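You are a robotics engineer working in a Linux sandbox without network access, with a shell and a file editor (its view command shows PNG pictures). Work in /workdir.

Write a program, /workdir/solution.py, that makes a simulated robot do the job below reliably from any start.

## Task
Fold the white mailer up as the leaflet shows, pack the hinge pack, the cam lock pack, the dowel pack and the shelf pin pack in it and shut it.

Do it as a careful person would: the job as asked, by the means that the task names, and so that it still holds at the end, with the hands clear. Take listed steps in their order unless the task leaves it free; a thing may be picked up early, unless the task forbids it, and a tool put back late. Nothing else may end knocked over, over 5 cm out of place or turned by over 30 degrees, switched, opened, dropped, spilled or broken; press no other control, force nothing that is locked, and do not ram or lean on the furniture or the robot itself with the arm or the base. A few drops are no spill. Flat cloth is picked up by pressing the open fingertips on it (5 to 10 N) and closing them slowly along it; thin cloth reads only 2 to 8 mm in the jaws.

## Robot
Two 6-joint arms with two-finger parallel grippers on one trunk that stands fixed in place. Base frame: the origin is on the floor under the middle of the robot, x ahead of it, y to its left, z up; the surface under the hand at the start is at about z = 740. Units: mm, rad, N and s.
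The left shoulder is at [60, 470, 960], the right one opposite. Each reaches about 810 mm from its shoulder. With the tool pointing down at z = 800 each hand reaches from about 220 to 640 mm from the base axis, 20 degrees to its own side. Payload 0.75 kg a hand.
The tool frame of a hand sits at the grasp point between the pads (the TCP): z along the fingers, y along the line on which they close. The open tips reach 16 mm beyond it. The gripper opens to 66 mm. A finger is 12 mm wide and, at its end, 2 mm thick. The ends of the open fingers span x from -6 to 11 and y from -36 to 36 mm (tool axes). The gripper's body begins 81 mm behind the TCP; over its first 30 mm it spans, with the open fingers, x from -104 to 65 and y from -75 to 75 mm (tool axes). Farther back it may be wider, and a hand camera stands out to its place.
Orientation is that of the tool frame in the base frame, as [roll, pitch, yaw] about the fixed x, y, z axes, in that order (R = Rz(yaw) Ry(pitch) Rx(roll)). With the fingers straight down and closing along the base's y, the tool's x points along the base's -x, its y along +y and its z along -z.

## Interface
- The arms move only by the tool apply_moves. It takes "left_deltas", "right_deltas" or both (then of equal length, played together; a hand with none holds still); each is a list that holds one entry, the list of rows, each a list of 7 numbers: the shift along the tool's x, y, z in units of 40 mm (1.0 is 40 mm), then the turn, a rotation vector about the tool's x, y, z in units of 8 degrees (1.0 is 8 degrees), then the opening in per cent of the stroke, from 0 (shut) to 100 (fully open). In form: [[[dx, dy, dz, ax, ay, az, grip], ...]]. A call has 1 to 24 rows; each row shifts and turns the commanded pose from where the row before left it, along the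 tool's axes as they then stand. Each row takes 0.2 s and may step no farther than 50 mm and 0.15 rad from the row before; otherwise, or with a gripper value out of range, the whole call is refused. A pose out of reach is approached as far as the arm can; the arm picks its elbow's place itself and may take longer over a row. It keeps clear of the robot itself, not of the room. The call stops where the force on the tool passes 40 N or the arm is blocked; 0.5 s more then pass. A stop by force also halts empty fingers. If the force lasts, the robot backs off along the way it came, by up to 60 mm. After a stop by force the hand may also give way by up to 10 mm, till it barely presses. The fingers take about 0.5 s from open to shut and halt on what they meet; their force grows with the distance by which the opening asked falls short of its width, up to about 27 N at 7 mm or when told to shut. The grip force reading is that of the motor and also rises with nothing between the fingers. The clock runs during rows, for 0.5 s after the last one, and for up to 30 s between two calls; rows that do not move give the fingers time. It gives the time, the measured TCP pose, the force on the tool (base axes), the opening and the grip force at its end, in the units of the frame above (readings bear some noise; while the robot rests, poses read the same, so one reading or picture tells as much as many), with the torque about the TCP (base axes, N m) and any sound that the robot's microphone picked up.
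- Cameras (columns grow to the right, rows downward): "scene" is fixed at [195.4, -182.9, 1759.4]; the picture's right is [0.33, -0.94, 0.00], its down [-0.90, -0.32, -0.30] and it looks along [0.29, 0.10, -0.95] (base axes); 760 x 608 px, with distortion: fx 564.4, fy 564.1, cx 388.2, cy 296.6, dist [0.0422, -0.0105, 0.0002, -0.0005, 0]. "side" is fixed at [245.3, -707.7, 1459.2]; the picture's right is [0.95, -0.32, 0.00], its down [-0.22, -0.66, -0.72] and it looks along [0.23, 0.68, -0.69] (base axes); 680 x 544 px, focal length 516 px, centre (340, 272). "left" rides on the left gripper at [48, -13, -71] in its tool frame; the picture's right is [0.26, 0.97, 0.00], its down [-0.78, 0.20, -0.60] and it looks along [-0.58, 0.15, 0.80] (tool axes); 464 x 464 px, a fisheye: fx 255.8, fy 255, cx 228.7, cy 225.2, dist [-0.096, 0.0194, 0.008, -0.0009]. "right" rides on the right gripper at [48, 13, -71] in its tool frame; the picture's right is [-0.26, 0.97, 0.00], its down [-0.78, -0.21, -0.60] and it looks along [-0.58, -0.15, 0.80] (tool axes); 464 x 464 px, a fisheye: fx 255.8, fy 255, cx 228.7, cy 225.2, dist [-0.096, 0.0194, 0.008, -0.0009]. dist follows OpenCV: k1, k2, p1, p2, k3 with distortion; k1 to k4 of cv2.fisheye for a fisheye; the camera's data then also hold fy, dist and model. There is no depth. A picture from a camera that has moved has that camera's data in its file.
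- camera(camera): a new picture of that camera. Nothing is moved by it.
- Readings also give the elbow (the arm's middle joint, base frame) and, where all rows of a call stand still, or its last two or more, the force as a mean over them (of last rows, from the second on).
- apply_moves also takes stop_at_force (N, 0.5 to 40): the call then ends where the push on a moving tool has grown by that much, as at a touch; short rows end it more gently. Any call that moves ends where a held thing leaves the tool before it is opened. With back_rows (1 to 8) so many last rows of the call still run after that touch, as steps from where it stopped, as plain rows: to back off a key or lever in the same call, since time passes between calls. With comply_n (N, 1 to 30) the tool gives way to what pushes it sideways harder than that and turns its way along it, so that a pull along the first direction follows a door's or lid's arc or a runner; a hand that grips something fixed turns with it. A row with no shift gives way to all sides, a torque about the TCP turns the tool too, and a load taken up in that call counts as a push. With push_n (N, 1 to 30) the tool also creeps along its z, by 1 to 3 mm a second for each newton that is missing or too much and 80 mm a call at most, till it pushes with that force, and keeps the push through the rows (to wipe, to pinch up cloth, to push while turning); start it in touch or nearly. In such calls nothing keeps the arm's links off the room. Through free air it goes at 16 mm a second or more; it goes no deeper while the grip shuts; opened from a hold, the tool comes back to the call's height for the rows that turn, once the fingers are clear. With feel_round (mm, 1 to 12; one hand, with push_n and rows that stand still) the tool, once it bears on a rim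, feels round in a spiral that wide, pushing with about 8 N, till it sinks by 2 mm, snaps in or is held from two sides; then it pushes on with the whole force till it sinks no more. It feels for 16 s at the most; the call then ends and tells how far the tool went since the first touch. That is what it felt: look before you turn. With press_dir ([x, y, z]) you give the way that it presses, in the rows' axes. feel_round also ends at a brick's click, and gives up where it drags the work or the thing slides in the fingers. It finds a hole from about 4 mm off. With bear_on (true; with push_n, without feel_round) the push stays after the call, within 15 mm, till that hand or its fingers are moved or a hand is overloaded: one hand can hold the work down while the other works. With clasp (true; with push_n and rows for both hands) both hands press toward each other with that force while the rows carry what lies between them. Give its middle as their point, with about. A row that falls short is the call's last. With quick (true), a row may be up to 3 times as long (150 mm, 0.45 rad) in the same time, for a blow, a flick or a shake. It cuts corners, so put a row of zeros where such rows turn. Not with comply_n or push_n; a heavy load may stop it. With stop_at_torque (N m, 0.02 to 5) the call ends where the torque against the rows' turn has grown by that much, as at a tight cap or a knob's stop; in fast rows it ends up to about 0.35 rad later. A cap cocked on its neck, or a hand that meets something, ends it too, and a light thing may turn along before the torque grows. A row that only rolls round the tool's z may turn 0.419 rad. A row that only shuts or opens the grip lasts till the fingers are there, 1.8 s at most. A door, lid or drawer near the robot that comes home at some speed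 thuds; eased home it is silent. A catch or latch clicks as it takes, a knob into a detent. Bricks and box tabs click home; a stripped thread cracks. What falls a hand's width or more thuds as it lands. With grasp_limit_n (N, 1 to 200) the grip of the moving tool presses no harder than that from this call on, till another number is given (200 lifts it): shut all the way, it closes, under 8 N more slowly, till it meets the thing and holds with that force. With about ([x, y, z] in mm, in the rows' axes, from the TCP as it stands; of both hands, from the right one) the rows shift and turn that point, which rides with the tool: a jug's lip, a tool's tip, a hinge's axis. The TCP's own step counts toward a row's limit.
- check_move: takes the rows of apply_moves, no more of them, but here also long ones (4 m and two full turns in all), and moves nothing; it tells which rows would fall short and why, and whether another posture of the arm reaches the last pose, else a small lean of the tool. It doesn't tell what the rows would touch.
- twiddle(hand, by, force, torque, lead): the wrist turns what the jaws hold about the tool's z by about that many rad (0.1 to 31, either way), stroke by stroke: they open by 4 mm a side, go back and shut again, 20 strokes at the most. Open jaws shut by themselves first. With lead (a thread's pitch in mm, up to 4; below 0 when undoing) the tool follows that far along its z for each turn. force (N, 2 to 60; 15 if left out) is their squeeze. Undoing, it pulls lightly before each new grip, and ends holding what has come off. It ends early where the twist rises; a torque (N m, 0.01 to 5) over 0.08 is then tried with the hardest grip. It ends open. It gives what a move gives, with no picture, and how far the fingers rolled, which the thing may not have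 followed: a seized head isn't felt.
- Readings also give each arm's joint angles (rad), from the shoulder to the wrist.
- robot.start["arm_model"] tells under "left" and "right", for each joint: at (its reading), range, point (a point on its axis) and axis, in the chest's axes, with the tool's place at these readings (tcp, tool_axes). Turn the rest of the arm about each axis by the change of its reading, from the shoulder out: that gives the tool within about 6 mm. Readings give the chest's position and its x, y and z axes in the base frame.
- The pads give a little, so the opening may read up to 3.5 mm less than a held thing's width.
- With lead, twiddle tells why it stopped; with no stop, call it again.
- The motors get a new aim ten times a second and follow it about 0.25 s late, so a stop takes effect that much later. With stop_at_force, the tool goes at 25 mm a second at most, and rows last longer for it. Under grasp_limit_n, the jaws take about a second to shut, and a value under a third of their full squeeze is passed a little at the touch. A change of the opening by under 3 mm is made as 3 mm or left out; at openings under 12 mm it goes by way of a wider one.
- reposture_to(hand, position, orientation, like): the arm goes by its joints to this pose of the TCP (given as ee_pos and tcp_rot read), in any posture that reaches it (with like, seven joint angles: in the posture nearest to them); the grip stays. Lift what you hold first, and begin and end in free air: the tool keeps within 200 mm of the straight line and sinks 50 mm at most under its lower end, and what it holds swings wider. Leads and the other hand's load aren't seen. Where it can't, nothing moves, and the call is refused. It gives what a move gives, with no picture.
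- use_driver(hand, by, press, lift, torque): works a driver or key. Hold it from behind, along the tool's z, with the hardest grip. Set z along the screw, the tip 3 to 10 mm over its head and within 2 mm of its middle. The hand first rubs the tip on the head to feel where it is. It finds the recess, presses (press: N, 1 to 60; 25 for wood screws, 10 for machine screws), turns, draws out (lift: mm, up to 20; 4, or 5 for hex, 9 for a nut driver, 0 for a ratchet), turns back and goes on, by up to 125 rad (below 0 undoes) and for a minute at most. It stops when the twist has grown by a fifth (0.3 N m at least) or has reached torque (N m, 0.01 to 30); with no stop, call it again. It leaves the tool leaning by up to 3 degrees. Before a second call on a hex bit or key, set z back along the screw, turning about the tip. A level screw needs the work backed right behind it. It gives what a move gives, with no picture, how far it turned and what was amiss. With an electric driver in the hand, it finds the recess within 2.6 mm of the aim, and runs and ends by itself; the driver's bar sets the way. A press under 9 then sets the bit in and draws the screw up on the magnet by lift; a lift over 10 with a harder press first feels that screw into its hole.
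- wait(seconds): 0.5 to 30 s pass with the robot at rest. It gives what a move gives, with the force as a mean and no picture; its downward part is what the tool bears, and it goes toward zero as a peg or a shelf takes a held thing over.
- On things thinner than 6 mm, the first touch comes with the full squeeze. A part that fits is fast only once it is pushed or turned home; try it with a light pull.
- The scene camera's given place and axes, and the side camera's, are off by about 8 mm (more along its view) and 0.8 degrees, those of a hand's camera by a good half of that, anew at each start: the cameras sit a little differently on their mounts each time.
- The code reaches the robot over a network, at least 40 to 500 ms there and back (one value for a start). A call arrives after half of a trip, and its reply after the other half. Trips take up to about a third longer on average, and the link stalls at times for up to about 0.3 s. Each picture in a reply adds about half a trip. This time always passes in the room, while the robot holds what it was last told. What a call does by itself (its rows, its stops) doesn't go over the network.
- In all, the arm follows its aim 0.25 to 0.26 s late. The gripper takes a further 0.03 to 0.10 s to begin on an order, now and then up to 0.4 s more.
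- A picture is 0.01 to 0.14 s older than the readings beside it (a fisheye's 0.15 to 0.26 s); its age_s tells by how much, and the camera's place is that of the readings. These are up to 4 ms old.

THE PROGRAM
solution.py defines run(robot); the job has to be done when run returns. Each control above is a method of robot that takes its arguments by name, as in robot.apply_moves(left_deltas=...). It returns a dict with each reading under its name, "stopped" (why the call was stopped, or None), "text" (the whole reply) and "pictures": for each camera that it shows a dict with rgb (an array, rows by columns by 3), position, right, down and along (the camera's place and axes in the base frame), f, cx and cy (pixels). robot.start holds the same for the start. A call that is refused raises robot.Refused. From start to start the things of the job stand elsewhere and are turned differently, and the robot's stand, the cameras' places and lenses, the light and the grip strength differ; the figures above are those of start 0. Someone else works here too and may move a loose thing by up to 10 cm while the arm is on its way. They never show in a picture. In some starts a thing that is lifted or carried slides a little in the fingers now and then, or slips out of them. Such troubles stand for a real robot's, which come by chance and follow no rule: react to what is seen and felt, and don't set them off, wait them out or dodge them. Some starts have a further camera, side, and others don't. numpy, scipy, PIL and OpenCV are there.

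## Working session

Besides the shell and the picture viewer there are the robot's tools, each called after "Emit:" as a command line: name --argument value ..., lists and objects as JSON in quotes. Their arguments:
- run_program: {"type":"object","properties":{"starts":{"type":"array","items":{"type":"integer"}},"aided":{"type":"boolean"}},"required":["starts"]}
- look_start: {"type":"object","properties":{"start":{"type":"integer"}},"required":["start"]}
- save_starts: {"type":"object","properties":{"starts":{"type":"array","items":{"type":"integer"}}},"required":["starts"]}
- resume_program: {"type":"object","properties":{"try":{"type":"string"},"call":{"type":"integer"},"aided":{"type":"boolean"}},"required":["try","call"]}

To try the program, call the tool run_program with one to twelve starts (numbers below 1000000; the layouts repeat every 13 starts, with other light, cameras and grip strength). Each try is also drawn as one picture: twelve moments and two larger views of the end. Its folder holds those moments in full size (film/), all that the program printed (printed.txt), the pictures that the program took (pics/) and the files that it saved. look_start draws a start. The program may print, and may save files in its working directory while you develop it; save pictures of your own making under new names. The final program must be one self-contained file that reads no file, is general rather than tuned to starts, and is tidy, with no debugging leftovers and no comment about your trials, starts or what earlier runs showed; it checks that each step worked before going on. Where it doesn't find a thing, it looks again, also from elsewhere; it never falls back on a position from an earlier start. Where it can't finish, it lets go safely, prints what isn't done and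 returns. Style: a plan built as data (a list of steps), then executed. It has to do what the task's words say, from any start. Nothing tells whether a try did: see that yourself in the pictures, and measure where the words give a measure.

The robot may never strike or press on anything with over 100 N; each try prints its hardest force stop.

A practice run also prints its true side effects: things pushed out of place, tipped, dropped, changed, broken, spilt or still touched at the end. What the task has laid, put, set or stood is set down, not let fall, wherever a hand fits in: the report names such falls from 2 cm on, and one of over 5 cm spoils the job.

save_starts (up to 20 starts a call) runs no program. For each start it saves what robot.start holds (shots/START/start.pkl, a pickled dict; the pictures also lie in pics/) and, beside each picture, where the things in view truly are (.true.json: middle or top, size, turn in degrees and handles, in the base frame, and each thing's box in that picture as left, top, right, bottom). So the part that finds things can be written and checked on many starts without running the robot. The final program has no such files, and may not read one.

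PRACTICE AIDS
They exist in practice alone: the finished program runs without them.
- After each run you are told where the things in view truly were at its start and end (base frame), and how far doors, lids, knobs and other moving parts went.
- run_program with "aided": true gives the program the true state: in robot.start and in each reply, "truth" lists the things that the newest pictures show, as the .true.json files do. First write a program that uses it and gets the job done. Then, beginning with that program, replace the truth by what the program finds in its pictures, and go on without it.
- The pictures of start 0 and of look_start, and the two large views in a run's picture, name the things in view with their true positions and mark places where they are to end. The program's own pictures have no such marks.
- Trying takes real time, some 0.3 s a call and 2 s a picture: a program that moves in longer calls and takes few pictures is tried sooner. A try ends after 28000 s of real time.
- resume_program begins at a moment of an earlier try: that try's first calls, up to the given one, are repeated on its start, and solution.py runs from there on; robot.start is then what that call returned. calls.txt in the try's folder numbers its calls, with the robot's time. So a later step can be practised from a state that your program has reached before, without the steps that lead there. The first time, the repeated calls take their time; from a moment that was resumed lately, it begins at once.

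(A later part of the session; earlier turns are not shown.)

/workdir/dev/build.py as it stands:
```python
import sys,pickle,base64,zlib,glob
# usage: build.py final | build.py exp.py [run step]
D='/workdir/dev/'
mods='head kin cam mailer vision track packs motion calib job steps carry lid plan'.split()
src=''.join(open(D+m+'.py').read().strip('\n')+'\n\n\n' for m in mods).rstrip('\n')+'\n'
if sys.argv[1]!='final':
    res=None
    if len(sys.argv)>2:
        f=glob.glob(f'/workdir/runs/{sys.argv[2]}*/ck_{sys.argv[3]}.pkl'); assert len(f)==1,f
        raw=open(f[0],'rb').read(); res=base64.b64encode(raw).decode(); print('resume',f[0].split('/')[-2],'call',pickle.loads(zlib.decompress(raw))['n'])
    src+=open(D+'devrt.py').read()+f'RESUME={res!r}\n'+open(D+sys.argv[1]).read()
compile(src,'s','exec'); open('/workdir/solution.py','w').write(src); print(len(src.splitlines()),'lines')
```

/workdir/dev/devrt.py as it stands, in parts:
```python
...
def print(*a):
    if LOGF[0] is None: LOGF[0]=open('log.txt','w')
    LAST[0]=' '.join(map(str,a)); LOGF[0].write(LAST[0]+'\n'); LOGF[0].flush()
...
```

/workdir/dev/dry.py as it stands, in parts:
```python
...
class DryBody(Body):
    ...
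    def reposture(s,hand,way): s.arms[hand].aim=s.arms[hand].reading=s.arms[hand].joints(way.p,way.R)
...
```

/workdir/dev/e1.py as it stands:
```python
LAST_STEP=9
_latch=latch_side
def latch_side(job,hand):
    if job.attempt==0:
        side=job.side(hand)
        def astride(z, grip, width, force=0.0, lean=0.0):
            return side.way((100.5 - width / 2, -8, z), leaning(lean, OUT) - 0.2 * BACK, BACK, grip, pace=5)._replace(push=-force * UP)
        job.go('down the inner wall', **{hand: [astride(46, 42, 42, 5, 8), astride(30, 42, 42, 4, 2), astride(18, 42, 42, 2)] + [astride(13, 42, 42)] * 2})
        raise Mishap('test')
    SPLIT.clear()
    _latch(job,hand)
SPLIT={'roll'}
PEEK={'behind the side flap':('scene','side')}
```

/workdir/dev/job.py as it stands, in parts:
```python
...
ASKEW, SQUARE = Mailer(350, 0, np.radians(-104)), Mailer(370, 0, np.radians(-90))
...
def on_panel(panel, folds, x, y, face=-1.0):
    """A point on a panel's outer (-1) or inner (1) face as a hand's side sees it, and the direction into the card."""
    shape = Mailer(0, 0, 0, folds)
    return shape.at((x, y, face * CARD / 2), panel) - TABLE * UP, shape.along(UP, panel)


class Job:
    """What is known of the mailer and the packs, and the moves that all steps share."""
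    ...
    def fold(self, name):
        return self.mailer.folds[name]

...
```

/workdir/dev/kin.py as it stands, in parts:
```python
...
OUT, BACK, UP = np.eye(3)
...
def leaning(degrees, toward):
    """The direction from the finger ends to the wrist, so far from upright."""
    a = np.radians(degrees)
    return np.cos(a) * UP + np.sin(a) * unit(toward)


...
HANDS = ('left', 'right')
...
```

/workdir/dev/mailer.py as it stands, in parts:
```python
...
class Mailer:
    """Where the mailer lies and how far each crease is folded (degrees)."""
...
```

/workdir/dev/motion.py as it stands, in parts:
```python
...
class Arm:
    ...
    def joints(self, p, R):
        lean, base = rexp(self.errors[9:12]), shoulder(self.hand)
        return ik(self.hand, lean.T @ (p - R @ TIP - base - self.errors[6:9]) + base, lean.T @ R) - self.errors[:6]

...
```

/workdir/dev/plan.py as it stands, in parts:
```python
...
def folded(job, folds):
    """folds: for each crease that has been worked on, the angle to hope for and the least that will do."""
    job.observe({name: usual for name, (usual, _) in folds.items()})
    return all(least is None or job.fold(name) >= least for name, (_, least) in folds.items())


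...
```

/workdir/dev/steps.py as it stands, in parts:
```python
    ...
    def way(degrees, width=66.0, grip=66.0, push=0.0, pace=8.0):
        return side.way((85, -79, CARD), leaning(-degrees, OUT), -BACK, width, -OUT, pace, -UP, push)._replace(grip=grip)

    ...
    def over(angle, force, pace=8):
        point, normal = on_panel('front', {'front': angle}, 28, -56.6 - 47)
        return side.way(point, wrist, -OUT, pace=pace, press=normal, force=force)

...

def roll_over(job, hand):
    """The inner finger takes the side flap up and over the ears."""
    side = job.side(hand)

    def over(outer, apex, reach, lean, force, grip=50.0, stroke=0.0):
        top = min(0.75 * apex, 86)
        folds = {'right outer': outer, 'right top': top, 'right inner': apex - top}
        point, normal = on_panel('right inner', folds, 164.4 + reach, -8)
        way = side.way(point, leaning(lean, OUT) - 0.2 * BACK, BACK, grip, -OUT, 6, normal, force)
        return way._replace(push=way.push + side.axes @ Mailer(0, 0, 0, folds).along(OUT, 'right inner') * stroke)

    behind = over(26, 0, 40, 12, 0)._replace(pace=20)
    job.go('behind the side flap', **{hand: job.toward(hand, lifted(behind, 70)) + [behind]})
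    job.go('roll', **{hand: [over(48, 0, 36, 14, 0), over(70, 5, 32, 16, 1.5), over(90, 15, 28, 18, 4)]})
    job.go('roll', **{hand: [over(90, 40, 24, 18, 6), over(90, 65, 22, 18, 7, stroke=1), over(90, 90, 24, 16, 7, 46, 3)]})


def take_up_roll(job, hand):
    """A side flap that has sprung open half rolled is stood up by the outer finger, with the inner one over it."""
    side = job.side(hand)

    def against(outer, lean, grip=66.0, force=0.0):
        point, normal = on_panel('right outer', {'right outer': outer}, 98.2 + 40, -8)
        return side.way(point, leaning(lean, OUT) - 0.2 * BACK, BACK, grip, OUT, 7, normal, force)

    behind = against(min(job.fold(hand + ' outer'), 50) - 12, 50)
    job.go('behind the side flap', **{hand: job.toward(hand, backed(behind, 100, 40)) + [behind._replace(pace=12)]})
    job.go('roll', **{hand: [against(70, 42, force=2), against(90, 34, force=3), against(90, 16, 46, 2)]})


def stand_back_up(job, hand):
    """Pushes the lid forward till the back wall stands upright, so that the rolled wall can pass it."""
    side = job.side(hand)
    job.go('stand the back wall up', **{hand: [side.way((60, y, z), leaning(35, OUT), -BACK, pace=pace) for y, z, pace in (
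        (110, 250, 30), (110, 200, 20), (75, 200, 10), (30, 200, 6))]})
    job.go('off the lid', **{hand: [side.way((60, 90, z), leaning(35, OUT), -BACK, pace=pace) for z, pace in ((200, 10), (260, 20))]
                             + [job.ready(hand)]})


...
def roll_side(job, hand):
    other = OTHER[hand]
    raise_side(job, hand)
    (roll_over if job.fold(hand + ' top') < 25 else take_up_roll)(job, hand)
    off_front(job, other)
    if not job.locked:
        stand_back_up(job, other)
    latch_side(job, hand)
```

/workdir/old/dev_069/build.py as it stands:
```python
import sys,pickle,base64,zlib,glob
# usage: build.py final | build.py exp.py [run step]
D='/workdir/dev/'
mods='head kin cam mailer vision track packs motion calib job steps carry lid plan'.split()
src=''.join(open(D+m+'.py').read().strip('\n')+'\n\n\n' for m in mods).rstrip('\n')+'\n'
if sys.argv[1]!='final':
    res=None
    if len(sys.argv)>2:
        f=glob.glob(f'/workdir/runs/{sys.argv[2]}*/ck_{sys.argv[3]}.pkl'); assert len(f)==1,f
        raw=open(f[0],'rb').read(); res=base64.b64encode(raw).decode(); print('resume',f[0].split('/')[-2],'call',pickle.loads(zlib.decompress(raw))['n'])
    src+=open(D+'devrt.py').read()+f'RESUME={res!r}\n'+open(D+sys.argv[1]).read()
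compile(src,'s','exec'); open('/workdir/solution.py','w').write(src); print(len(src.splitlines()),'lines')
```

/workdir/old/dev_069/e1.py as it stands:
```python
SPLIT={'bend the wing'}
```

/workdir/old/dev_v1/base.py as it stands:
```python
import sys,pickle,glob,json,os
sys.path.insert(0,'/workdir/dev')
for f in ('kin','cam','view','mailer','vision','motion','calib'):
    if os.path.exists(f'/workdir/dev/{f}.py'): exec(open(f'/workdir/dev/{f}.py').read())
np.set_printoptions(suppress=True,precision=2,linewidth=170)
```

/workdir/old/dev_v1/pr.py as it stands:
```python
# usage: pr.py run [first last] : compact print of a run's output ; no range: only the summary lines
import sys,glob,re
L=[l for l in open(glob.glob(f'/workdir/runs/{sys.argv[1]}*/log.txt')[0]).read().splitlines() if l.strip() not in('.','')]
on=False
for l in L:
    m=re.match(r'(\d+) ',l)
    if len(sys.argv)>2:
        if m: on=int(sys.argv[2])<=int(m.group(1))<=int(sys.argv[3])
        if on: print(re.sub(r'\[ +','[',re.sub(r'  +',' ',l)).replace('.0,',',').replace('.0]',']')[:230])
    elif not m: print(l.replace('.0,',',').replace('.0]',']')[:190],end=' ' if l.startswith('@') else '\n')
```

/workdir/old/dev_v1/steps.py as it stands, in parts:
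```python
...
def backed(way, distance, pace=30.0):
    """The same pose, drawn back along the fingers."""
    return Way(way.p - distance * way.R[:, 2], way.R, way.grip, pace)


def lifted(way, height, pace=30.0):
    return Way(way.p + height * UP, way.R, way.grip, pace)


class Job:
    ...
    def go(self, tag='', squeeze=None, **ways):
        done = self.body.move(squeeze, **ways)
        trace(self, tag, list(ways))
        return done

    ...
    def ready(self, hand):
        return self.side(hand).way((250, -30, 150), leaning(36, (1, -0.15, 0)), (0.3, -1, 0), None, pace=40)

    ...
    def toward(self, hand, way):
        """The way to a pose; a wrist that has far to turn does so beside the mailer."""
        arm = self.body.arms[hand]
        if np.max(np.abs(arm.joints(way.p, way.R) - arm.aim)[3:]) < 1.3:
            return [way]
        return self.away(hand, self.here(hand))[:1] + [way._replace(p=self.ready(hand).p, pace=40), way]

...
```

Emit:
resume_program --try "069_start16" --call 223 --aided true

```text
start 16: the program ran to its end; ended at 1077 s after 191 calls; force stops 0; side effects: none; picture: runs/070_start16/film.png
truly, at the start (base frame, mm): white mailer middle [356.0, -56.0, 741.0], turned -76.0 degrees; hinge pack middle [509.0, 297.0, 751.0], turned -142.0 degrees; white mailer inside top [360.0, -55.0, 743.0], turned -76.0 degrees; cam lock pack middle [251.0, 288.0, 749.0], turned -109.0 degrees; dowel pack middle [251.0, -309.0, 749.0], turned 49.0 degrees; shelf pin pack middle [547.0, -317.0, 748.0], turned -9.0 degrees; white mailer right outer wall middle [386.0, -180.0, 741.0], turned to -0.0 degrees (shut 90.0, open 0.0); white mailer right wall top middle [394.0, -212.0, 741.0], turned to 0.0 degrees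 (shut 90.0, open 0.0); white mailer right inner wall middle [402.0, -243.0, 741.0], turned to 0.0 degrees (shut 90.0, open 0.0); white mailer right front ear middle [302.0, -192.0, 741.0], turned to -0.0 degrees (shut 90.0, open 0.0); white mailer right back ear middle [467.0, -152.0, 741.0], turned to 0.0 degrees (shut 90.0, open 0.0); white mailer front wall middle [272.0, -76.0, 741.0], turned to 0.0 degrees (shut 90.0, open 0.0); white mailer back wall middle [439.0, -35.0, 741.0], turned to -0.0 degrees (shut 90.0, open 0.0); white mailer right lid wing middle [548.0, -120.0, 741.0], turned to 0.0 degrees (shut 90.0, open 0.0); white mailer left wall top middle [317.0, 101.0, 741.0], turned to 0.0 degrees (shut 90.0, open 0.0); white mailer left inner wall middle [310.0, 132.0, 741.0], turned to 0.0 degrees (shut 90.0, open 0.0)
truly, at the end (base frame, mm): white mailer middle [358.0, -4.0, 741.0], turned -81.0 degrees; hinge pack middle [519.0, 383.0, 751.0], turned -130.0 degrees; white mailer inside top [362.0, -4.0, 743.0], turned -81.0 degrees; cam lock pack middle [276.0, 421.0, 749.0], turned -139.0 degrees; dowel pack middle [277.0, -422.0, 749.0], turned 19.0 degrees; shelf pin pack middle [547.0, -317.0, 748.0], turned -9.0 degrees; white mailer left lid wing middle [397.0, 112.0, 856.0], turned to -1.2 degrees (shut 90.0, open 0.0); white mailer right wall top middle [380.0, -136.0, 791.0], turned to 58.5 degrees (shut 90.0, open 0.0); white mailer right inner wall middle [376.0, -115.0, 814.0], turned to 26.0 degrees (shut 90.0, open 0.0); white mailer right lid wing middle [433.0, -102.0, 856.0], turned to -1.4 degrees (shut 90.0, open 0.0); white mailer left wall top middle [342.0, 90.0, 801.0], turned to 89.9 degrees (shut 90.0, open 0.0); white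 mailer right outer wall middle [377.0, -120.0, 765.0], turned to 51.5 degrees (shut 90.0, open 0.0); white mailer right front ear middle [343.0, -104.0, 769.0], turned to 87.4 degrees (shut 90.0, open 0.0); white mailer left outer wall middle [342.0, 93.0, 771.0], turned to 89.5 degrees (shut 90.0, open 0.0); white mailer left back ear middle [375.0, 95.0, 771.0], turned to 89.5 degrees (shut 90.0, open 0.0); white mailer left inner wall middle [343.0, 86.0, 772.0], turned to 89.4 degrees (shut 90.0, open 0.0)
truly, parts that move: white mailer right outer wall turns from 90 (shut) to 0 (open) degrees: -0 at the start, -0 to 90.4 on the way, 51.5 at the end; white mailer right wall top turns from 90 (shut) to 0 (open) degrees: 0 at the start, 0 to 98.9 on the way, 58.5 at the end; white mailer right inner wall turns from 90 (shut) to 0 (open) degrees: 0 at the start, 0 to 49.5 on the way, 26 at the end; white mailer right front ear turns from 90 (shut) to 0 (open) degrees: -0 at the start, -17.2 to 139.4 on the way, 87.4 at the end; white mailer right back ear turns from 90 (shut) to 0 (open) degrees: 0 at the start, -1.1 to 132.8 on the way, 84.9 at the end; white mailer front wall turns from 90 (shut) to 0 (open) degrees: 0 at the start, 0 to 142.6 on the way, 90.8 at the end; white mailer back wall turns from 90 (shut) to 0 (open) degrees: -0 at the start, -0 to 88.4 on the way, 87.6 at the end; white mailer right lid wing turns from 90 (shut) to 0 (open) degrees: 0 at the start, -3.9 to 1.3 on the way, -1.4 at the end
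UNFINISHED at 9 roll the right side wall it did not work in 4 attempts
```

```bash
cd /workdir; python3 dev/pr.py 070 236 330 | grep -v "draw back" | sed -E 's/ (lbe|lfe|li|lo|lt|back|lid)=[0-9]+//g' | cut -c1-170 | head -60
```

```text
== 070_start16
236 roll | r [193 -6 70] e[0 2 1] F[0 1 -2] o50 M[368 2 742] -89 t0 front=90 ro=59
237 roll | r [156 -8 86] e[0 0 0] F[4 -3 0] o50 M[368 2 742] -89 t0 front=90 rfe=88 ri=3 ro=75 rt=3
238 roll | r [115 -10 86] e[-2 -2 -2] F[6 -3 1] o49 M[368 2 742] -89 t0 front=90 rfe=90 ri=6 ro=90 rt=8
239 roll | r [102 -10 79] e[-4 -2 -1] F[5 -2 3] o50 M[368 2 742] -89 t0 front=90 rfe=90 ri=13 ro=90 rt=29
240 roll | r [95 -11 67] e[-3 -3 -2] F[2 0 5] o50 M[368 2 742] -89 t0 front=90 rbe=90 rfe=90 ri=12 ro=90 rt=55
241 roll | r [92 -12 52] e[2 -4 -8] F[3 0 3] o47 M[368 2 742] -89 t0 front=90 rbe=90 rfe=90 ri=10 ro=90 rt=88
243 off the front wall | l [-250 -32 153] e[0 -2 3] F[2 3 0] o40 M[367 2 741] -89 t0 front=90 rbe=90 rfe=90 ri=9 ro=90 rt=90
244 down the inner wall | r [77 -8 14] e[-2 0 1] F[1 -1 2] o42 M[367 2 742] -89 t0 front=90 rbe=89 rfe=89 ri=48 ro=89 rt=98
Trouble while trying to roll the right side wall: test.
245 let go | l [-251 -33 153] e[-1 -3 3] F[0 1 -1] o64 M[367 5 741] -89 t0 front=90 rbe=89 rfe=89 ri=49 ro=89 rt=98
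246 let go | r [76 -8 13] e[-3 0 0] F[0 0 2] o66 M[366 2 741] -89 t0 front=90 rbe=89 rfe=89 ri=36 ro=86 rt=87
 see 260 c0.60 M(366 20 -91) off(1 0 0.4) front=90 rfe=86/87 rbe=95 ro=52/51 rt=49/57! ri=34/24!
262 pinch the front wall | l [-25 -61 33] e[-1 -2 -4] F[-1 0 2] o2 M[363 21 745] -91 t3 front=90 rfe=86 ri=24
263 lift the mailer | l [-24 -56 45] e[0 -1 -2] F[-5 -4 0] o2 M[369 -1 751] -90 t2 front=90 rfe=86 ri=24
264 set the mailer down | l [-25 -58 34] e[-1 1 -3] F[1 1 2] o2 M[370 0 746] -90 t3 front=90 rfe=86 ri=24
266 off the front wall | l [-249 -29 151] e[1 1 1] F[1 4 0] o40 M[368 1 741] -90 t0 rbe=85 rfe=86 ri=24 ro=51 rt=57
 see 270 c0.58 M(368 1 -89) off(0 0 0.6) rt=49/57! ri=33/24!
272 pinch the front wall | l [-53 -59 33] e[-1 0 -4] F[0 0 5] o2 M[366 1 744] -89 t2 front=90 rfe=86 rt=57
273 bear down | l [-52 -57 34] e[0 -1 -4] F[2 0 15] o2 M[366 -1 741] -90 t0 front=90 rfe=87 rt=57
275 behind the side flap | r [108 -10 50] e[-1 -2 0] F[3 -3 3] o66 M[366 0 741] -90 t0 front=90 rbe=86 rfe=87 ri=29 ro=56 rt=72
278 roll | r [87 -9 63] e[-2 -1 3] F[1 0 -5] o66 M[366 0 742] -90 t0 front=90 rbe=88 rfe=88 ri=25 ro=75 rt=57
280 roll | r [73 -8 60] e[0 0 0] F[7 -2 1] o66 M[367 0 742] -90 t0 front=90 rbe=90 rfe=90 ri=25 ro=90 rt=57
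 [283] ['stopped in row 18 (right hand): the arm was blocked; the commanded pose is now the measured one']
283 roll | r [73 21 72] e[0 0 0] F[1 -2 -1] o50 M[385 29 770] -62 t24 front=91 rbe=90 rfe=90 ri=50 ro=90 rt=99
Trouble while trying to roll the right side wall: roll: stopped in row 18 (right hand): the arm was blocked; the commanded pose is now the measured one.
284 let go | l [-44 -71 33] e[1 -1 1] F[-1 -1 0] o46 M[385 29 769] -61 t24 front=91 rbe=90 rfe=90 ri=43 ro=90 rt=99
285 let go | r [74 23 72] e[1 2 0] F[2 1 1] o66 M[379 33 756] -63 t15 front=91 rbe=88 rfe=89 ri=30 ro=75 rt=79
 see 299 c0.09 M(353 2 -84) off(-23 -31 -20.6) front=90/5! rfe=90/87 rbe=90 ro=82/51! rt=89/58! ri=90/25!
 see 303 c0.66 M(376 33 -63) off(0 0 0.3) front=90/5 rfe=89/87 rbe=83 ro=51/51 rt=51/58 ri=36/25!
 see 307 c0.67 M(376 33 -63) off(0 0 0.3) front=90/5 rfe=88/87 rbe=84 ro=52/51 rt=48/58! ri=38/25!
315 pinch the front wall | l [-27 -59 32] e[-3 0 -5] F[0 1 1] o0 M[405 36 741] -67 t0 front=91 rfe=87 ri=25 ro=50
321 lift the mailer | l [-22 -58 44] e[2 -2 -3] F[-5 -4 1] o0 M[405 36 741] -67 t0 front=91 rfe=87 ri=25 ro=50
322 set the mailer down | l [-23 -60 34] e[1 -1 -4] F[0 0 2] o0 M[405 36 741] -67 t0 front=91 rbe=85 rfe=87 ri=25 ro=50
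324 off the front wall | l [-248 -32 147] e[2 -2 -3] F[2 3 -1] o40 M[405 36 741] -67 t0 front=91 rbe=85
 see 328 c0.16 M(392 28 -78) off(-13 -8 -11.4)/5 rt=47/58! ri=38/25!
 see 332 c0.65 M(405 36 -67) off(0 0 0.3)/5 rt=47/58! ri=38/25!
 see 336 c0.57 M(405 37 -67) off(0 1 0.4)/5 rt=47/58! ri=37/25!
```

```bash
cd /workdir; cat dev/dry.py | sed -n 1,103p; cat dev/kin.py | sed -n 1,127p | grep -v "^$" | sed -n 30,110p
```

```text
exec(open('/workdir/dev/base.py').read())
def _box(x,y,z,n=4): return np.stack(np.meshgrid(np.linspace(*x,n),np.linspace(*y,n+1),np.linspace(*z,3)),-1).reshape(-1,3)
BODY=np.vstack([_box((-30,30),(-77,77),(-105,-81),5),_box((-104,-55),(-23,23),(-130,-82)),_box((30,65),(-28,28),(-100,-60)),_box((-30,30),(-30,30),(-200,-105))])
def fingers(g):
    out=[]
    for z in np.linspace(16,-81,14):
        x0=np.interp(-z,(-16,53,81),(-2.3,-26,-28)); x1=np.interp(-z,(-16,39,52,81),(8,20,27,28)); y0=np.interp(-z,(-16,0,55),(0,0,7)); y1=np.interp(-z,(-16,39,81),(2,25,35))
        out+=[(x,s*(g/2+y),z) for x in (x0,(x0+x1)/2,x1) for y in (y0,y1) for s in (1,-1)]
    return np.array(out)
def hand_points(arm,q,g):
    p,R=arm.tool(q); P,_,_,_=chain(arm.hand,q)
    return p+fingers(g)@R.T,p+BODY@R.T,np.linspace(P[3],P[2],8)
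_FR={}
def panel_gap(M,pts):
    if _FR.get('M') is not M: _FR['M']=M; _FR['F']=M.frames()
    best=(1e9,"")
    for n,(p,R) in _FR['F'].items():
        if R[2,2]>0.999 and abs(p[2]-741.4)<0.5: continue
        l=(pts-p)@R; l=l[np.abs(l[:,2])<30]
        if not len(l): continue
        a=np.array(PANELS[n][3],float); e=np.roll(a,-1,0)-a
        u=l[:,None,:2]-a; t=np.clip((u*e).sum(2)/(e*e).sum(1),0,1); d=np.linalg.norm(u-t[...,None]*e,axis=2).min(1)
        d=np.hypot(np.where(panel_at(l)==PANEL_NAMES.index(n),0,d),l[:,2]).min()
        if d<best[0]: best=(d,n)
    return best
class DryBody(Body):
    def __init__(s,robot=None):
        S=pickle.load(open('/workdir/shots/4/start.pkl','rb')); s.arms={h:Arm(h,S) for h in HANDS}; s.log=[]; s.reply=S; s.fixed={}; s.clicks=0; s.width=66
        for h,a in s.arms.items(): a.aim=a.reading=a.joints(*parked(h)[:2]); a.command=fk(h,a.aim)
    def call(s,control,**k): return None
    def reposture(s,hand,way): s.arms[hand].aim=s.arms[hand].reading=s.arms[hand].joints(way.p,way.R)
    def opening(s,hand): return s.width
    def move(s,squeeze=None,carrying=False,**ways):
        tracks={h:s.arms[h].track(p) for h,p in ways.items()}; n=max(map(len,tracks.values())); s.clicks+=1
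        for i in range(n):
            step=0
            for h,t in tracks.items():
                a=s.arms[h]; q,g,pu=t[min(i,len(t)-1)]; step=max(step,np.abs(q-a.aim).max()); a.row(q,g,pu); a.reading=q
            s.log.append(({h:(a.aim,a.grip) for h,a in s.arms.items()},step))
Body=DryBody
def _go(job,doing,**moves):
    job.body.move(**moves); trace(job,doing,[h for h in HANDS if h in moves])
Job.go=_go
ROWS=[0]; VERBOSE=[0]
_track=Arm.track
def track(self,ways):
    for w in ways:
        if self.room(w.p,w.R)<0: print('   UNREACHABLE',self.hand,w.p.round(),self.joints(w.p,w.R))
    return _track(self,ways)
Arm.track=track
def trace(job,tag,hands):
    b=job.body; room=tab=plat=hh=1e9; mg=(1e9,''); fg=(1e9,''); st=0; jr=0
    for state,step in b.log:
        pts={h:hand_points(b.arms[h],*state[h]) for h in HANDS}; st=max(st,step)
        for h in hands:
            q=state[h][0]; m=np.minimum(q-Q_LOW,Q_HIGH-q); m[4]=min(m[4],q[4])
            if m.min()<room: room,jr=m.min(),m.argmin()
            F,B,A=pts[h]; tab=min(tab,B[:,2].min()-740,A[:,2].min()-785); al=np.vstack([F,B])
            plat=min(plat,np.max([al[:,0]-180,al[:,2]-840],0).min(),np.max([A[:,0]-180,A[:,2]-840],0).min()-45)
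            mg=min(mg,panel_gap(job.mailer,B)); fg=min(fg,panel_gap(job.mailer,F))
        L,R=(np.vstack(pts[h][:2]) for h in HANDS); hh=min(hh,cdist(L,R).min())
    ROWS[0]+=len(b.log)
    if VERBOSE[0] or room<0.03 or tab<6 or plat<3 or hh<12 or mg[0]<4 or st>0.2: print('%-22s %s rows %3d room %.2f(j%d) step %.2f table %3.0f plat %3.0f hands %3.0f body %s fingers %s'%(tag,'+'.join(h[0] for h in hands),len(b.log),room,jr,st,tab,plat,hh,
          '%.0f %s'%mg if mg[0]<30 else '-','%.0f %s'%fg if fg[0]<12 else '-'))
    b.log=[]
def look(*a): pass
def gaps(M,pts,names):
    out={}
    for n in names:
        best=99; p,R=M.frame(n); l=(pts-p)@R; poly=np.array(PANELS[n][3],float); a=poly; e=np.roll(poly,-1,0)-poly
        u=l[:,None,:2]-a; t=np.clip((u*e).sum(2)/(e*e).sum(1),0,1); d=np.linalg.norm(u-t[...,None]*e,axis=2).min(1)
        cr=e[:,0]*u[...,1]-e[:,1]*u[...,0]
        y0=a[:,1]; y1=y0+e[:,1]; ins=(((y0>l[:,1:2])!=(y1>l[:,1:2]))&(l[:,0:1]<a[:,0]+(l[:,1:2]-y0)*e[:,0]/np.where(e[:,1]==0,1e-9,e[:,1]))).sum(1)%2==1
        out[n]=np.hypot(np.where(ins,0,d),l[:,2]).min()-1.4
    return out
def judge(arm,way,M,names,skip=12):
    q=arm.joints(way.p,way.R); F,B,A=hand_points(arm,q,way.grip); F=F[(F-way.p)@way.R[:,2]<-skip]
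    f,b=gaps(M,F,names),gaps(M,B,names); kf,kb=min(f,key=f.get),min(b,key=b.get)
    return dict(room=arm.room(way.p,way.R),q=q,tab=min(B[:,2].min(),F[:,2].min()+8)-740,f=f[kf],kf=kf,b=b[kb],kb=kb)
def js(j): return 'room %.2f q%s tab %.0f fing %.0f %s body %.0f %s'%(j['room'],j['q'][3:].round(1),j['tab'],j['f'],j['kf'],j['b'],j['kb'])
from scipy.optimize import minimize
def dense(g,s,skip):
    out=[]
    for z in np.arange(16-skip,-81,-3.):
        x0=np.interp(-z,(-16,53,81),(-2.3,-26,-28)); x1=np.interp(-z,(-16,39,52,81),(8,20,27,28)); y0=np.interp(-z,(-16,0,55),(0,0,7)); y1=np.interp(-z,(-16,39,81),(2,25,35))
        out+=[(x,s*(g/2+y),z) for x in np.linspace(x0,x1,5) for y in (y0,y1)]
    return np.array(out)
B2=np.vstack([_box((-30,30),(-77,77),(-105,-81),14),_box((-104,-55),(-23,23),(-130,-82),6),_box((30,65),(-28,28),(-100,-60),6),_box((-30,30),(-30,30),(-200,-105))])
def clear(arm,w,M,names=None,skip=12):
    names=names or [n for n in PANELS if M.frame(n)[1][2,2]<0.999 or abs(M.frame(n)[0][2]-741.4)>0.5]
    p=w.p-w.R@TIP; F=p+np.vstack([dense(w.grip,1,skip),dense(w.grip,-1,skip)])@w.R.T; B=p+B2@w.R.T; q=arm.joints(w.p,w.R); A=hand_points(arm,q,0)[2]
    f,b=gaps(M,F,names),gaps(M,B,names); kf,kb=min(f,key=f.get),min(b,key=b.get); al=np.vstack([F,B])
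    return dict(fing=f[kf],body=b[kb],tab=min(B[:,2].min()-743,A[:,2].min()-785),room=40*arm.room(w.p,w.R),
                plat=min(np.max([al[:,0]-180,al[:,2]-840],0).min(),np.max([A[:,0]-180,A[:,2]-840],0).min()-45)),kf+'/'+kb+' q%s'%q.round(1)
def tune(arm,cases,x,steps,want=None,keep=0.005,extra=None,skip=12):
    """cases: list of (label, mailer, x -> way)"""
    want={**dict(fing=8,body=18,tab=16,room=14,plat=18),**(want or {})}; x=np.array(x,float)
    for label,M,fn in cases:
        x0=x.copy()
        def cost(x):
            d=clear(arm,fn(x),M,skip=skip)[0]; return sum(max(0,want[k]-v)**2 for k,v in d.items())+keep*np.sum(((x-x0)*6/np.array(steps))**2)+(extra(x) if extra else 0)
        x=minimize(cost,x,method='Nelder-Mead',options=dict(maxfev=160,initial_simplex=np.vstack([x,x+np.diag(steps)]))).x
        d,s=clear(arm,fn(x),M,skip=skip); print(label,x.round(),{k:round(v) for k,v in d.items()},s)
def leaning(degrees, toward):
    """The direction from the finger ends to the wrist, so far from upright."""
    a = np.radians(degrees)
    return np.cos(a) * UP + np.sin(a) * unit(toward)
def heading(degrees):
    return rz(np.radians(degrees)) @ OUT
# ---------------------------------------------------------------- the arms' joints
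HANDS = ('left', 'right')
OTHER = {'left': 'right', 'right': 'left'}
SIDE = {'left': -1.0, 'right': 1.0}
UPPER_ARM = np.array([59.6, 0.0, 300.0])
FOREARM, HAND = 300.0, 199.8
Q_LOW = np.array([-3.054, -1.815, 0.035, -3.054, -1.832, -3.054])
Q_HIGH = np.array([3.054, 1.221, 3.106, 3.054, 2.199, 3.054])
def shoulder(hand):
    return np.array([60.0, -470.0 * SIDE[hand], 960.0])
def chain(hand, q):
    """Points on the six joint axes, the axes, and the tool's pose."""
    s = SIDE[hand]
    R1 = rz(s * q[0])
    R2 = R1 @ ry(q[1])
    R3 = R2 @ ry(q[2])
    R4 = R3 @ rz(s * q[3])
    R5 = R4 @ ry(q[4])
    R6 = R5 @ rz(s * q[5])
    S = shoulder(hand)
    E = S + R2 @ UPPER_ARM
    W = E + R3[:, 2] * FOREARM
    points = np.array([S, S, E, W, W, W])
    axes = np.array([s * R1[:, 2], R1[:, 1], R1[:, 1], s * R3[:, 2], R4[:, 1], s * R5[:, 2]])
    return points, axes, W + R6[:, 2] * HAND, R6
def fk(hand, q):
    return chain(hand, q)[2:]
def weight_torques(hand, q):
    """About how hard the arm's own weight loads each joint (N m)."""
    points, axes, p, R = chain(hand, q)
    S, E, W = points[[0, 2, 3]]
    torques = np.zeros(6)
    for mass, middle, joints in ((0.8, S + 0.7 * (E - S), 2), (0.75, E + 0.55 * (W - E), 4), (1.0, p + R @ [-12, 0, -110], 6)):
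        torques[:joints] += np.sum(axes * np.cross(middle - points, [0, 0, -0.00981 * mass]), 1)[:joints]
    return torques
def ik(hand, p, R):
    """Elbow-up, wrist-down joint angles for a tool pose (the nearest ones if it is out of reach)."""
    s = SIDE[hand]
    w = np.asarray(p, float) - R[:, 2] * HAND - shoulder(hand)
    azimuth = np.arctan2(w[1], w[0])
    r, d = np.hypot(w[0], w[1]), np.linalg.norm(w)
    a, bend = np.linalg.norm(UPPER_ARM), np.arctan2(UPPER_ARM[0], UPPER_ARM[2])
    elbow = np.arccos(np.clip((d * d - a * a - FOREARM ** 2) / (2 * a * FOREARM), -1, 1))
    lift = np.arctan2(r, w[2]) - np.arctan2(FOREARM * np.sin(elbow), a + FOREARM * np.cos(elbow)) - bend
    elbow += bend
    M = (rz(azimuth) @ ry(lift + elbow)).T @ R
    return np.array([s * azimuth, lift, elbow, s * np.arctan2(M[1, 2], M[0, 2]),
                     np.arccos(np.clip(M[2, 2], -1, 1)), s * np.arctan2(M[2, 1], -M[2, 0])])
def joints_of(reply, hand):
    return np.delete(np.array(reply[hand + '_joint angles'], float), 2)
def pose_of(reply, hand):
    return (np.array(reply[hand + '_ee_pos'], float),
            Rot.from_euler('xyz', reply[hand + '_tcp_rot']).as_matrix())
```

```bash
cd /workdir; cat > tmp/d2.py <<'E'
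exec(open('/workdir/dev/dry.py').read())
job=Job(None); job.mailer=SQUARE.folded({'front':90,'back':88,'lid':8})
for hand in HANDS:
    side=job.side(hand); arm=job.body.arms[hand]; print(hand)
    for cam,tilt in ((BACK,-0.2),(BACK,-0.35),(-BACK,-0.2),(-BACK,0)):
        s=''
        for outer,lean,grip in ((38,50,66),(70,42,66),(90,34,66),(90,25,56),(90,16,46)):
            point, normal = on_panel('right outer', {'right outer': outer}, 98.2 + 40, -8)
            w=side.way(point, leaning(lean, OUT) +tilt * BACK, cam, grip, OUT, 7, normal, 0); s+=' %s'%arm.joints(w.p,w.R)[3:].round(1)
        print(cam[1],tilt,s)
E
python3 tmp/d2.py
```

```text
left
1.0 -0.2  [2.1 0.6 1.9] [1.8 0.4 2.3] [1.1 0.3 3. ] [ 0.4  0.3 -2.5] [ 0.   0.5 -2.2]
1.0 -0.35  [2.5 0.6 1.6] [2.4 0.3 1.7] [1.8 0.1 2.4] [-0.2  0.2 -2. ] [-0.3  0.4 -1.8]
-1.0 -0.2  [ 2.1  0.6 -1.2] [ 1.8  0.4 -0.8] [ 1.1  0.3 -0.1] [0.4 0.3 0.6] [0.  0.5 0.9]
-1.0 0  [ 1.6  0.7 -0.8] [ 1.3  0.6 -0.4] [ 0.9  0.5 -0. ] [0.6 0.6 0.4] [0.3 0.7 0.6]
right
1.0 -0.2  [2.1 0.6 1.9] [1.8 0.4 2.3] [1.1 0.3 3. ] [ 0.4  0.3 -2.5] [ 0.   0.5 -2.2]
1.0 -0.35  [2.5 0.6 1.6] [2.4 0.3 1.7] [1.8 0.1 2.4] [-0.2  0.2 -2. ] [-0.3  0.4 -1.8]
-1.0 -0.2  [ 2.1  0.6 -1.2] [ 1.8  0.4 -0.8] [ 1.1  0.3 -0.1] [0.4 0.3 0.6] [0.  0.5 0.9]
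-1.0 0  [ 1.6  0.7 -0.8] [ 1.3  0.6 -0.4] [ 0.9  0.5 -0. ] [0.6 0.6 0.4] [0.3 0.7 0.6]
```

```bash
cd /workdir; python3 - <<'E'
s=open('dev/steps.py').read()
a=s.index("def take_up_roll"); b=s.index("def stand_back_up")
s=s[:a]+'''def take_up_roll(job, hand):
    """A side flap that has sprung open half rolled is stood up by the outer finger, with the inner one on top of it."""
    side = job.side(hand)

    def against(x, z, lean, force=0.0):
        return side.way((x, -8, z), leaning(lean, OUT) - 0.2 * BACK, BACK, 46.0, OUT, 6, -OUT, force)

    behind = against(152, 43, 21)
    job.go('behind the side flap', **{hand: job.toward(hand, backed(behind, 80, 40)) + [behind]})
    job.go('roll', **{hand: [against(130, 43, 21, 2), against(112, 44, 20, 3), against(100, 44, 16, 3)]})


'''+s[b:]
open('dev/steps.py','w').write(s)
E
cat > tmp/d2.py <<'E'
exec(open('/workdir/dev/dry.py').read())
VERBOSE[0]=1
for hand in HANDS:
  for M in (SQUARE,Mailer(358,10,np.radians(-96)),Mailer(380,-12,np.radians(-84))):
    job=Job(None); job.mailer=M.folded({'front':90,'back':88,'lid':8,hand+' outer':50,hand+' top':57,hand+' inner':24})
    job.body.reposture(hand,job.ready(hand)); take_up_roll(job,hand); print('   ',job.body.arms[hand].aim.round(1))
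E
python3 tmp/d2.py; python3 dev/build.py e1.py 069_start16 8
```

```text
behind the side flap   l rows  41 room 0.24(j5) step 0.11 table 106 plat  50 hands 526 body 12 left wing fingers 0 left inner
roll                   l rows  19 room 0.34(j4) step 0.02 table 106 plat  53 hands 467 body 12 lid fingers 0 left inner
    [ 0.9  0.5  1.8  0.   0.5 -2.2]
behind the side flap   l rows  41 room 0.00(j5) step 0.11 table 106 plat  57 hands 537 body 12 left wing fingers 0 left inner
roll                   l rows  22 room 0.21(j5) step 0.02 table 106 plat  52 hands 478 body 12 lid fingers 0 left inner
    [ 0.9  0.5  1.8  0.1  0.5 -2.4]
behind the side flap   l rows  41 room 0.32(j4) step 0.10 table 106 plat  43 hands 508 body 12 left wing fingers 0 left inner
roll                   l rows  14 room 0.33(j4) step 0.02 table 106 plat  45 hands 450 body 12 left wing fingers 0 left inner
    [ 0.9  0.5  1.7 -0.1  0.5 -2. ]
behind the side flap   r rows  41 room 0.24(j5) step 0.11 table 106 plat  50 hands 526 body 12 right wing fingers 0 right inner
roll                   r rows  19 room 0.34(j4) step 0.02 table 106 plat  53 hands 467 body 12 lid fingers 0 right inner
    [ 0.9  0.5  1.8  0.   0.5 -2.2]
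behind the side flap   r rows  41 room 0.29(j4) step 0.11 table 106 plat  25 hands 510 body 12 right wing fingers 0 right inner
roll                   r rows  14 room 0.30(j4) step 0.02 table 106 plat  29 hands 451 body 12 right wing fingers 0 right inner
    [ 1.   0.5  1.8 -0.1  0.5 -1.9]
   UNREACHABLE right [ 376. -264.  890.] [ 0.42  0.01  2.18  0.44  0.69 -3.09]
behind the side flap   r rows  41 room -0.03(j5) step 0.11 table 106 plat  75 hands 541 body 12 right wing fingers 0 right inner
roll                   r rows  20 room 0.17(j5) step 0.02 table 106 plat  71 hands 481 body 12 lid fingers 0 right inner
    [ 0.8  0.5  1.8  0.1  0.5 -2.5]
resume 069_start16 call 223
1966 lines
```

```bash
cd /workdir; python3 - <<'E'
s=open('dev/steps.py').read()
a=s.index("    behind = against(152"); b=s.index("def stand_back_up")
s=s[:a]+'''    job.go('behind the side flap', **{hand: job.toward(hand, lifted(against(156, 43, 12), 70, 40)) + [against(152, 43, 18)]})
    job.go('roll', **{hand: [against(130, 43, 19, 2), against(112, 44, 19, 3), against(100, 44, 16, 3)]})


'''+s[b:]
open('dev/steps.py','w').write(s)
E
python3 tmp/d2.py | grep -v "^    \["; python3 dev/build.py e1.py 069_start16 8
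```

```text
behind the side flap   l rows  42 room 0.38(j4) step 0.09 table 111 plat  53 hands 495 body 11 left wing fingers 0 left inner
roll                   l rows  14 room 0.38(j4) step 0.02 table 109 plat  53 hands 467 body 12 lid fingers 0 left inner
behind the side flap   l rows  41 room 0.29(j5) step 0.10 table 111 plat  57 hands 506 body 11 left wing fingers 0 left inner
roll                   l rows  16 room 0.36(j5) step 0.02 table 109 plat  52 hands 478 body 12 lid fingers 0 left inner
behind the side flap   l rows  43 room 0.39(j4) step 0.11 table 111 plat  45 hands 476 body 11 left wing fingers 0 left inner
roll                   l rows  13 room 0.39(j4) step 0.02 table 109 plat  46 hands 450 body 12 lid fingers 0 left inner
behind the side flap   r rows  42 room 0.38(j4) step 0.09 table 111 plat  53 hands 495 body 11 right wing fingers 0 right inner
roll                   r rows  14 room 0.38(j4) step 0.02 table 109 plat  53 hands 467 body 12 lid fingers 0 right inner
behind the side flap   r rows  44 room 0.36(j4) step 0.10 table 111 plat  28 hands 478 body 11 right wing fingers 0 right inner
roll                   r rows  13 room 0.36(j4) step 0.02 table 109 plat  29 hands 451 body 12 lid fingers 0 right inner
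behind the side flap   r rows  41 room 0.24(j5) step 0.10 table 111 plat  75 hands 510 body 11 right wing fingers 0 right inner
roll                   r rows  15 room 0.32(j5) step 0.02 table 109 plat  71 hands 481 body 12 lid fingers 0 right inner
resume 069_start16 call 223
1965 lines
```

Emit:
resume_program --try "069_start16" --call 223 --aided true

```text
start 16: the program ran to its end; ended at 977 s after 170 calls; force stops 2, the hardest at 40 N; side effects: none; picture: runs/071_start16/film.png
truly, at the start (base frame, mm): white mailer middle [356.0, -56.0, 741.0], turned -76.0 degrees; hinge pack middle [509.0, 297.0, 751.0], turned -142.0 degrees; white mailer inside top [360.0, -55.0, 743.0], turned -76.0 degrees; cam lock pack middle [251.0, 288.0, 749.0], turned -109.0 degrees; dowel pack middle [251.0, -309.0, 749.0], turned 49.0 degrees; shelf pin pack middle [547.0, -317.0, 748.0], turned -9.0 degrees; white mailer right outer wall middle [386.0, -180.0, 741.0], turned to -0.0 degrees (shut 90.0, open 0.0); white mailer right wall top middle [394.0, -212.0, 741.0], turned to 0.0 degrees (shut 90.0, open 0.0); white mailer right inner wall middle [402.0, -243.0, 741.0], turned to 0.0 degrees (shut 90.0, open 0.0); white mailer right front ear middle [302.0, -192.0, 741.0], turned to -0.0 degrees (shut 90.0, open 0.0); white mailer right back ear middle [467.0, -152.0, 741.0], turned to 0.0 degrees (shut 90.0, open 0.0); white mailer front wall middle [272.0, -76.0, 741.0], turned to 0.0 degrees (shut 90.0, open 0.0); white mailer back wall middle [439.0, -35.0, 741.0], turned to -0.0 degrees (shut 90.0, open 0.0); white mailer right lid wing middle [548.0, -120.0, 741.0], turned to 0.0 degrees (shut 90.0, open 0.0); white mailer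 left wall top middle [317.0, 101.0, 741.0], turned to 0.0 degrees (shut 90.0, open 0.0); white mailer left inner wall middle [310.0, 132.0, 741.0], turned to 0.0 degrees (shut 90.0, open 0.0)
truly, at the end (base frame, mm): white mailer middle [382.0, 53.0, 741.0], turned -94.0 degrees; hinge pack middle [519.0, 383.0, 751.0], turned -130.0 degrees; white mailer inside top [386.0, 53.0, 743.0], turned -94.0 degrees; cam lock pack middle [276.0, 421.0, 749.0], turned -139.0 degrees; dowel pack middle [277.0, -422.0, 749.0], turned 19.0 degrees; shelf pin pack middle [547.0, -317.0, 748.0], turned -9.0 degrees; white mailer left lid wing middle [437.0, 158.0, 856.0], turned to 0.1 degrees (shut 90.0, open 0.0); white mailer left wall top middle [388.0, 148.0, 801.0], turned to 90.0 degrees (shut 90.0, open 0.0); white mailer left outer wall middle [388.0, 152.0, 771.0], turned to 89.5 degrees (shut 90.0, open 0.0); white mailer left inner wall middle [388.0, 144.0, 772.0], turned to 89.4 degrees (shut 90.0, open 0.0); white mailer right wall top middle [373.0, -82.0, 791.0], turned to 33.2 degrees (shut 90.0, open 0.0); white mailer right lid wing middle [423.0, -58.0, 856.0], turned to -0.5 degrees (shut 90.0, open 0.0); white mailer right inner wall middle [374.0, -56.0, 807.0], turned to 70.6 degrees (shut 90.0, open 0.0); white mailer tuck flap middle [420.0, 51.0, 935.0], turned to 0.0 degrees (shut 90.0, open 0.0); white mailer lid middle [430.0, 50.0, 855.0], turned to 7.0 degrees (shut 90.0, open 0.0); white mailer right outer wall middle [374.0, -63.0, 765.0], turned to 51.5 degrees (shut 90.0, open 0.0)
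truly, parts that move: white mailer right outer wall turns from 90 (shut) to 0 (open) degrees: -0 at the start, -0 to 90.4 on the way, 51.5 at the end; white mailer right wall top turns from 90 (shut) to 0 (open) degrees: 0 at the start, 0 to 97.9 on the way, 33.2 at the end; white mailer right inner wall turns from 90 (shut) to 0 (open) degrees: 0 at the start, 0 to 118.9 on the way, 70.6 at the end; white mailer right front ear turns from 90 (shut) to 0 (open) degrees: -0 at the start, -0 to 93.7 on the way, 86.9 at the end; white mailer right back ear turns from 90 (shut) to 0 (open) degrees: 0 at the start, 0 to 118.5 on the way, 87.1 at the end; white mailer front wall turns from 90 (shut) to 0 (open) degrees: 0 at the start, 0 to 90.5 on the way, 90.3 at the end; white mailer back wall turns from 90 (shut) to 0 (open) degrees: -0 at the start, -0 to 91.4 on the way, 90.5 at the end; white mailer right lid wing turns from 90 (shut) to 0 (open) degrees: 0 at the start, -0.5 to 0.9 on the way, -0.5 at the end
UNFINISHED at 9 roll the right side wall it did not work in 4 attempts
```

```bash
cd /workdir; python3 dev/pr.py 071 260 310 | grep -v "draw back" | sed -E 's/ (lbe|lfe|li|lo|lt|back)=[0-9]+//g' | cut -c1-170 | head -36
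```

```text
== 071_start16
262 pinch the front wall | l [-24 -60 34] e[0 -1 -3] F[0 -1 4] o2 M[363 22 744] -90 t3 front=90 lid=8 rfe=86 ri=24
263 lift the mailer | l [-24 -56 46] e[0 0 -2] F[-5 -4 0] o2 M[369 0 750] -90 t2 front=90 lid=8 rfe=86 ri=24
264 set the mailer down | l [-25 -58 35] e[-1 1 -3] F[0 -1 1] o2 M[370 1 745] -90 t3 front=90 lid=8 rfe=86 ri=24
266 off the front wall | l [-249 -29 151] e[1 1 1] F[3 4 0] o40 M[368 1 741] -90 t0 rbe=85 rfe=86 ri=24 ro=50 rt=57
 see 270 c0.59 M(368 1 -90) off(0 0 0.3) lid=5 rt=50/57! ri=32/24!
272 pinch the front wall | l [-52 -60 34] e[0 -1 -3] F[0 0 4] o2 M[366 2 744] -89 t2 front=89 lid=8 rfe=86 rt=57
273 bear down | l [-52 -58 33] e[0 -2 -4] F[-1 -1 13] o2 M[366 0 741] -90 t0 front=90 lid=8 rfe=86 rt=57
275 behind the side flap | r [131 -8 50] e[0 0 0] F[0 0 5] o46 M[366 1 741] -90 t0 front=90 rbe=84 rfe=86 ri=33 ro=41 rt=87
278 roll | r [108 -6 54] e[-1 2 3] F[4 -2 3] o46 M[367 2 741] -90 t0 front=90 rbe=93 rfe=88 ri=32 ro=62 rt=81
279 roll | r [86 -8 56] e[-4 0 4] F[6 -2 1] o47 M[367 2 741] -90 t0 front=90 rbe=88 rfe=89 ri=30 ro=79 rt=72
280 roll | r [77 -8 53] e[-2 0 3] F[9 -4 4] o47 M[367 2 741] -90 t0 front=90 rbe=90 rfe=90 ri=27 ro=90 rt=69
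282 off the front wall | l [-248 -28 152] e[2 2 2] F[2 3 -1] o40 M[366 14 741] -91 t0 front=90 lid=8 rbe=89 rfe=89 ri=28 ro=83 rt=74
283 down the inner wall | r [78 -8 12] e[-1 0 -1] F[3 -2 1] o41 M[363 5 753] -89 t3 front=90 lid=8 rbe=89 rfe=89 ri=78 ro=86 rt=65
284 squeeze | r [96 -8 12] e[0 0 -1] F[-5 3 -4] o35 M[362 -11 755] -89 t4 front=90 lid=8 rbe=89 rfe=89 ri=110 ro=87 rt=37
285 squeeze | r [96 -8 8] e[0 0 1] F[-4 3 -4] o35 M[362 -11 751] -89 t4 front=90 lid=8 rbe=89 rfe=89 ri=113 ro=88 rt=33
286 stroke | r [101 -11 2] e[5 -3 -2] F[1 -2 13] o34 M[360 -15 742] -89 t0 front=90 lid=8 rbe=89 rfe=89 ri=117 ro=88 rt=31
287 open | r [92 -8 7] e[-1 0 1] F[5 -3 2] o34 M[364 -7 746] -89 t1 front=90 lid=8 rbe=89 rfe=89 ri=119 ro=88 rt=29
288 up the wall | r [95 -6 34] e[-1 2 0] F[-4 3 -3] o34 M[364 -10 774] -89 t1 front=90 lid=8 rbe=89 rfe=89 ri=119 ro=88 rt=28
289 stroke | r [103 -12 2] e[7 -4 -2] F[5 -4 16] o34 M[360 -18 741] -90 t0 front=90 lid=8 rbe=89 rfe=89 ri=115 ro=88 rt=33
290 open | r [93 -6 6] e[1 2 0] F[3 -1 2] o27 M[365 -6 746] -90 t4 front=90 lid=8 rbe=89 rfe=90 ri=118 ro=89 rt=39
291 off the wall | r [71 -27 106] e[0 1 1] F[0 -1 -3] o66 M[364 30 741] -93 t0 front=90 lid=8 rbe=85 rfe=87 ri=68 ro=51 rt=50
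Trouble while trying to roll the right side wall: the tabs did not click.
292 let go | l [-250 -30 151] e[0 0 1] F[0 1 0] o64 M[364 30 741] -93 t0 front=90 lid=8 rbe=85 rfe=87 ri=68 ro=51 rt=50
293 let go | r [70 -26 109] e[-1 1 3] F[0 1 -3] o66 M[364 30 741] -93 t0 front=90 lid=8 rbe=85 rfe=87 ri=68 ro=51 rt=50
 see 307 c0.61 M(365 30 -93) off(1 0 0.5) front=90 lid=6 rfe=89/87 rbe=81 ro=51/51 rt=56/50 ri=63/68
309 pinch the front wall | l [-25 -59 33] e[-1 0 -5] F[0 0 5] o2 M[363 31 744] -92 t3 front=90 lid=8 rfe=87 ri=68
310 lift the mailer | l [-23 -57 46] e[1 -1 -2] F[-5 -3 0] o2 M[368 -2 753] -90 t2 front=90 lid=8 rfe=87 ri=68
```

```bash
cd /workdir; python3 - <<'E'
s=open('dev/steps.py').read()
a=s.index("    behind = over(26, 0, 40"); b=s.index("def stand_back_up")
s=s[:a]+'''    def against(x, z, lean, grip=46.0, force=0.0):
        return side.way((x, -8, z), leaning(lean, OUT) - 0.2 * BACK, BACK, grip, OUT, 6, -OUT, force)

    if job.fold(hand + ' top') < 25:
        behind = over(26, 0, 40, 12, 0)._replace(pace=20)
        way_in = [lifted(behind, 70), behind]
        way_up = [over(48, 0, 36, 14, 0), over(70, 5, 32, 16, 1.5), over(90, 15, 28, 18, 4), over(90, 40, 24, 18, 6),
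                  over(90, 65, 22, 18, 7, stroke=1)]
    else:
        way_in = [lifted(against(156, 43, 12), 70, 40), against(152, 43, 18)]
        way_up = [against(130, 43, 19, 46, 2), against(114, 44, 19, 42, 2), against(101, 49, 18, 32, 2)]
    job.go('behind the side flap', **{hand: job.toward(hand, way_in[0]) + way_in[1:]})
    job.go('roll', **{hand: way_up[:3]})
    job.go('roll', **{hand: way_up[3:] + [over(90, 90, 24, 16, 7, 46, 3)]})


'''+s[b:]
s=s.replace('''    """The inner finger takes the side flap up and over the ears."""''','''    """The inner finger takes the side flap up and over the ears. If it is half rolled already, the outer one stands it up first."""''')
s=s.replace("    (roll_over if job.fold(hand + ' top') < 25 else take_up_roll)(job, hand)\n","    roll_over(job, hand)\n")
open('dev/steps.py','w').write(s)
E
sed -i 's/^LAST_STEP=9/LAST_STEP=9; ATTEMPTS=3/' dev/e1.py; python3 dev/build.py e1.py 069_start16 8
```

```text
resume 069_start16 call 223
1964 lines
```

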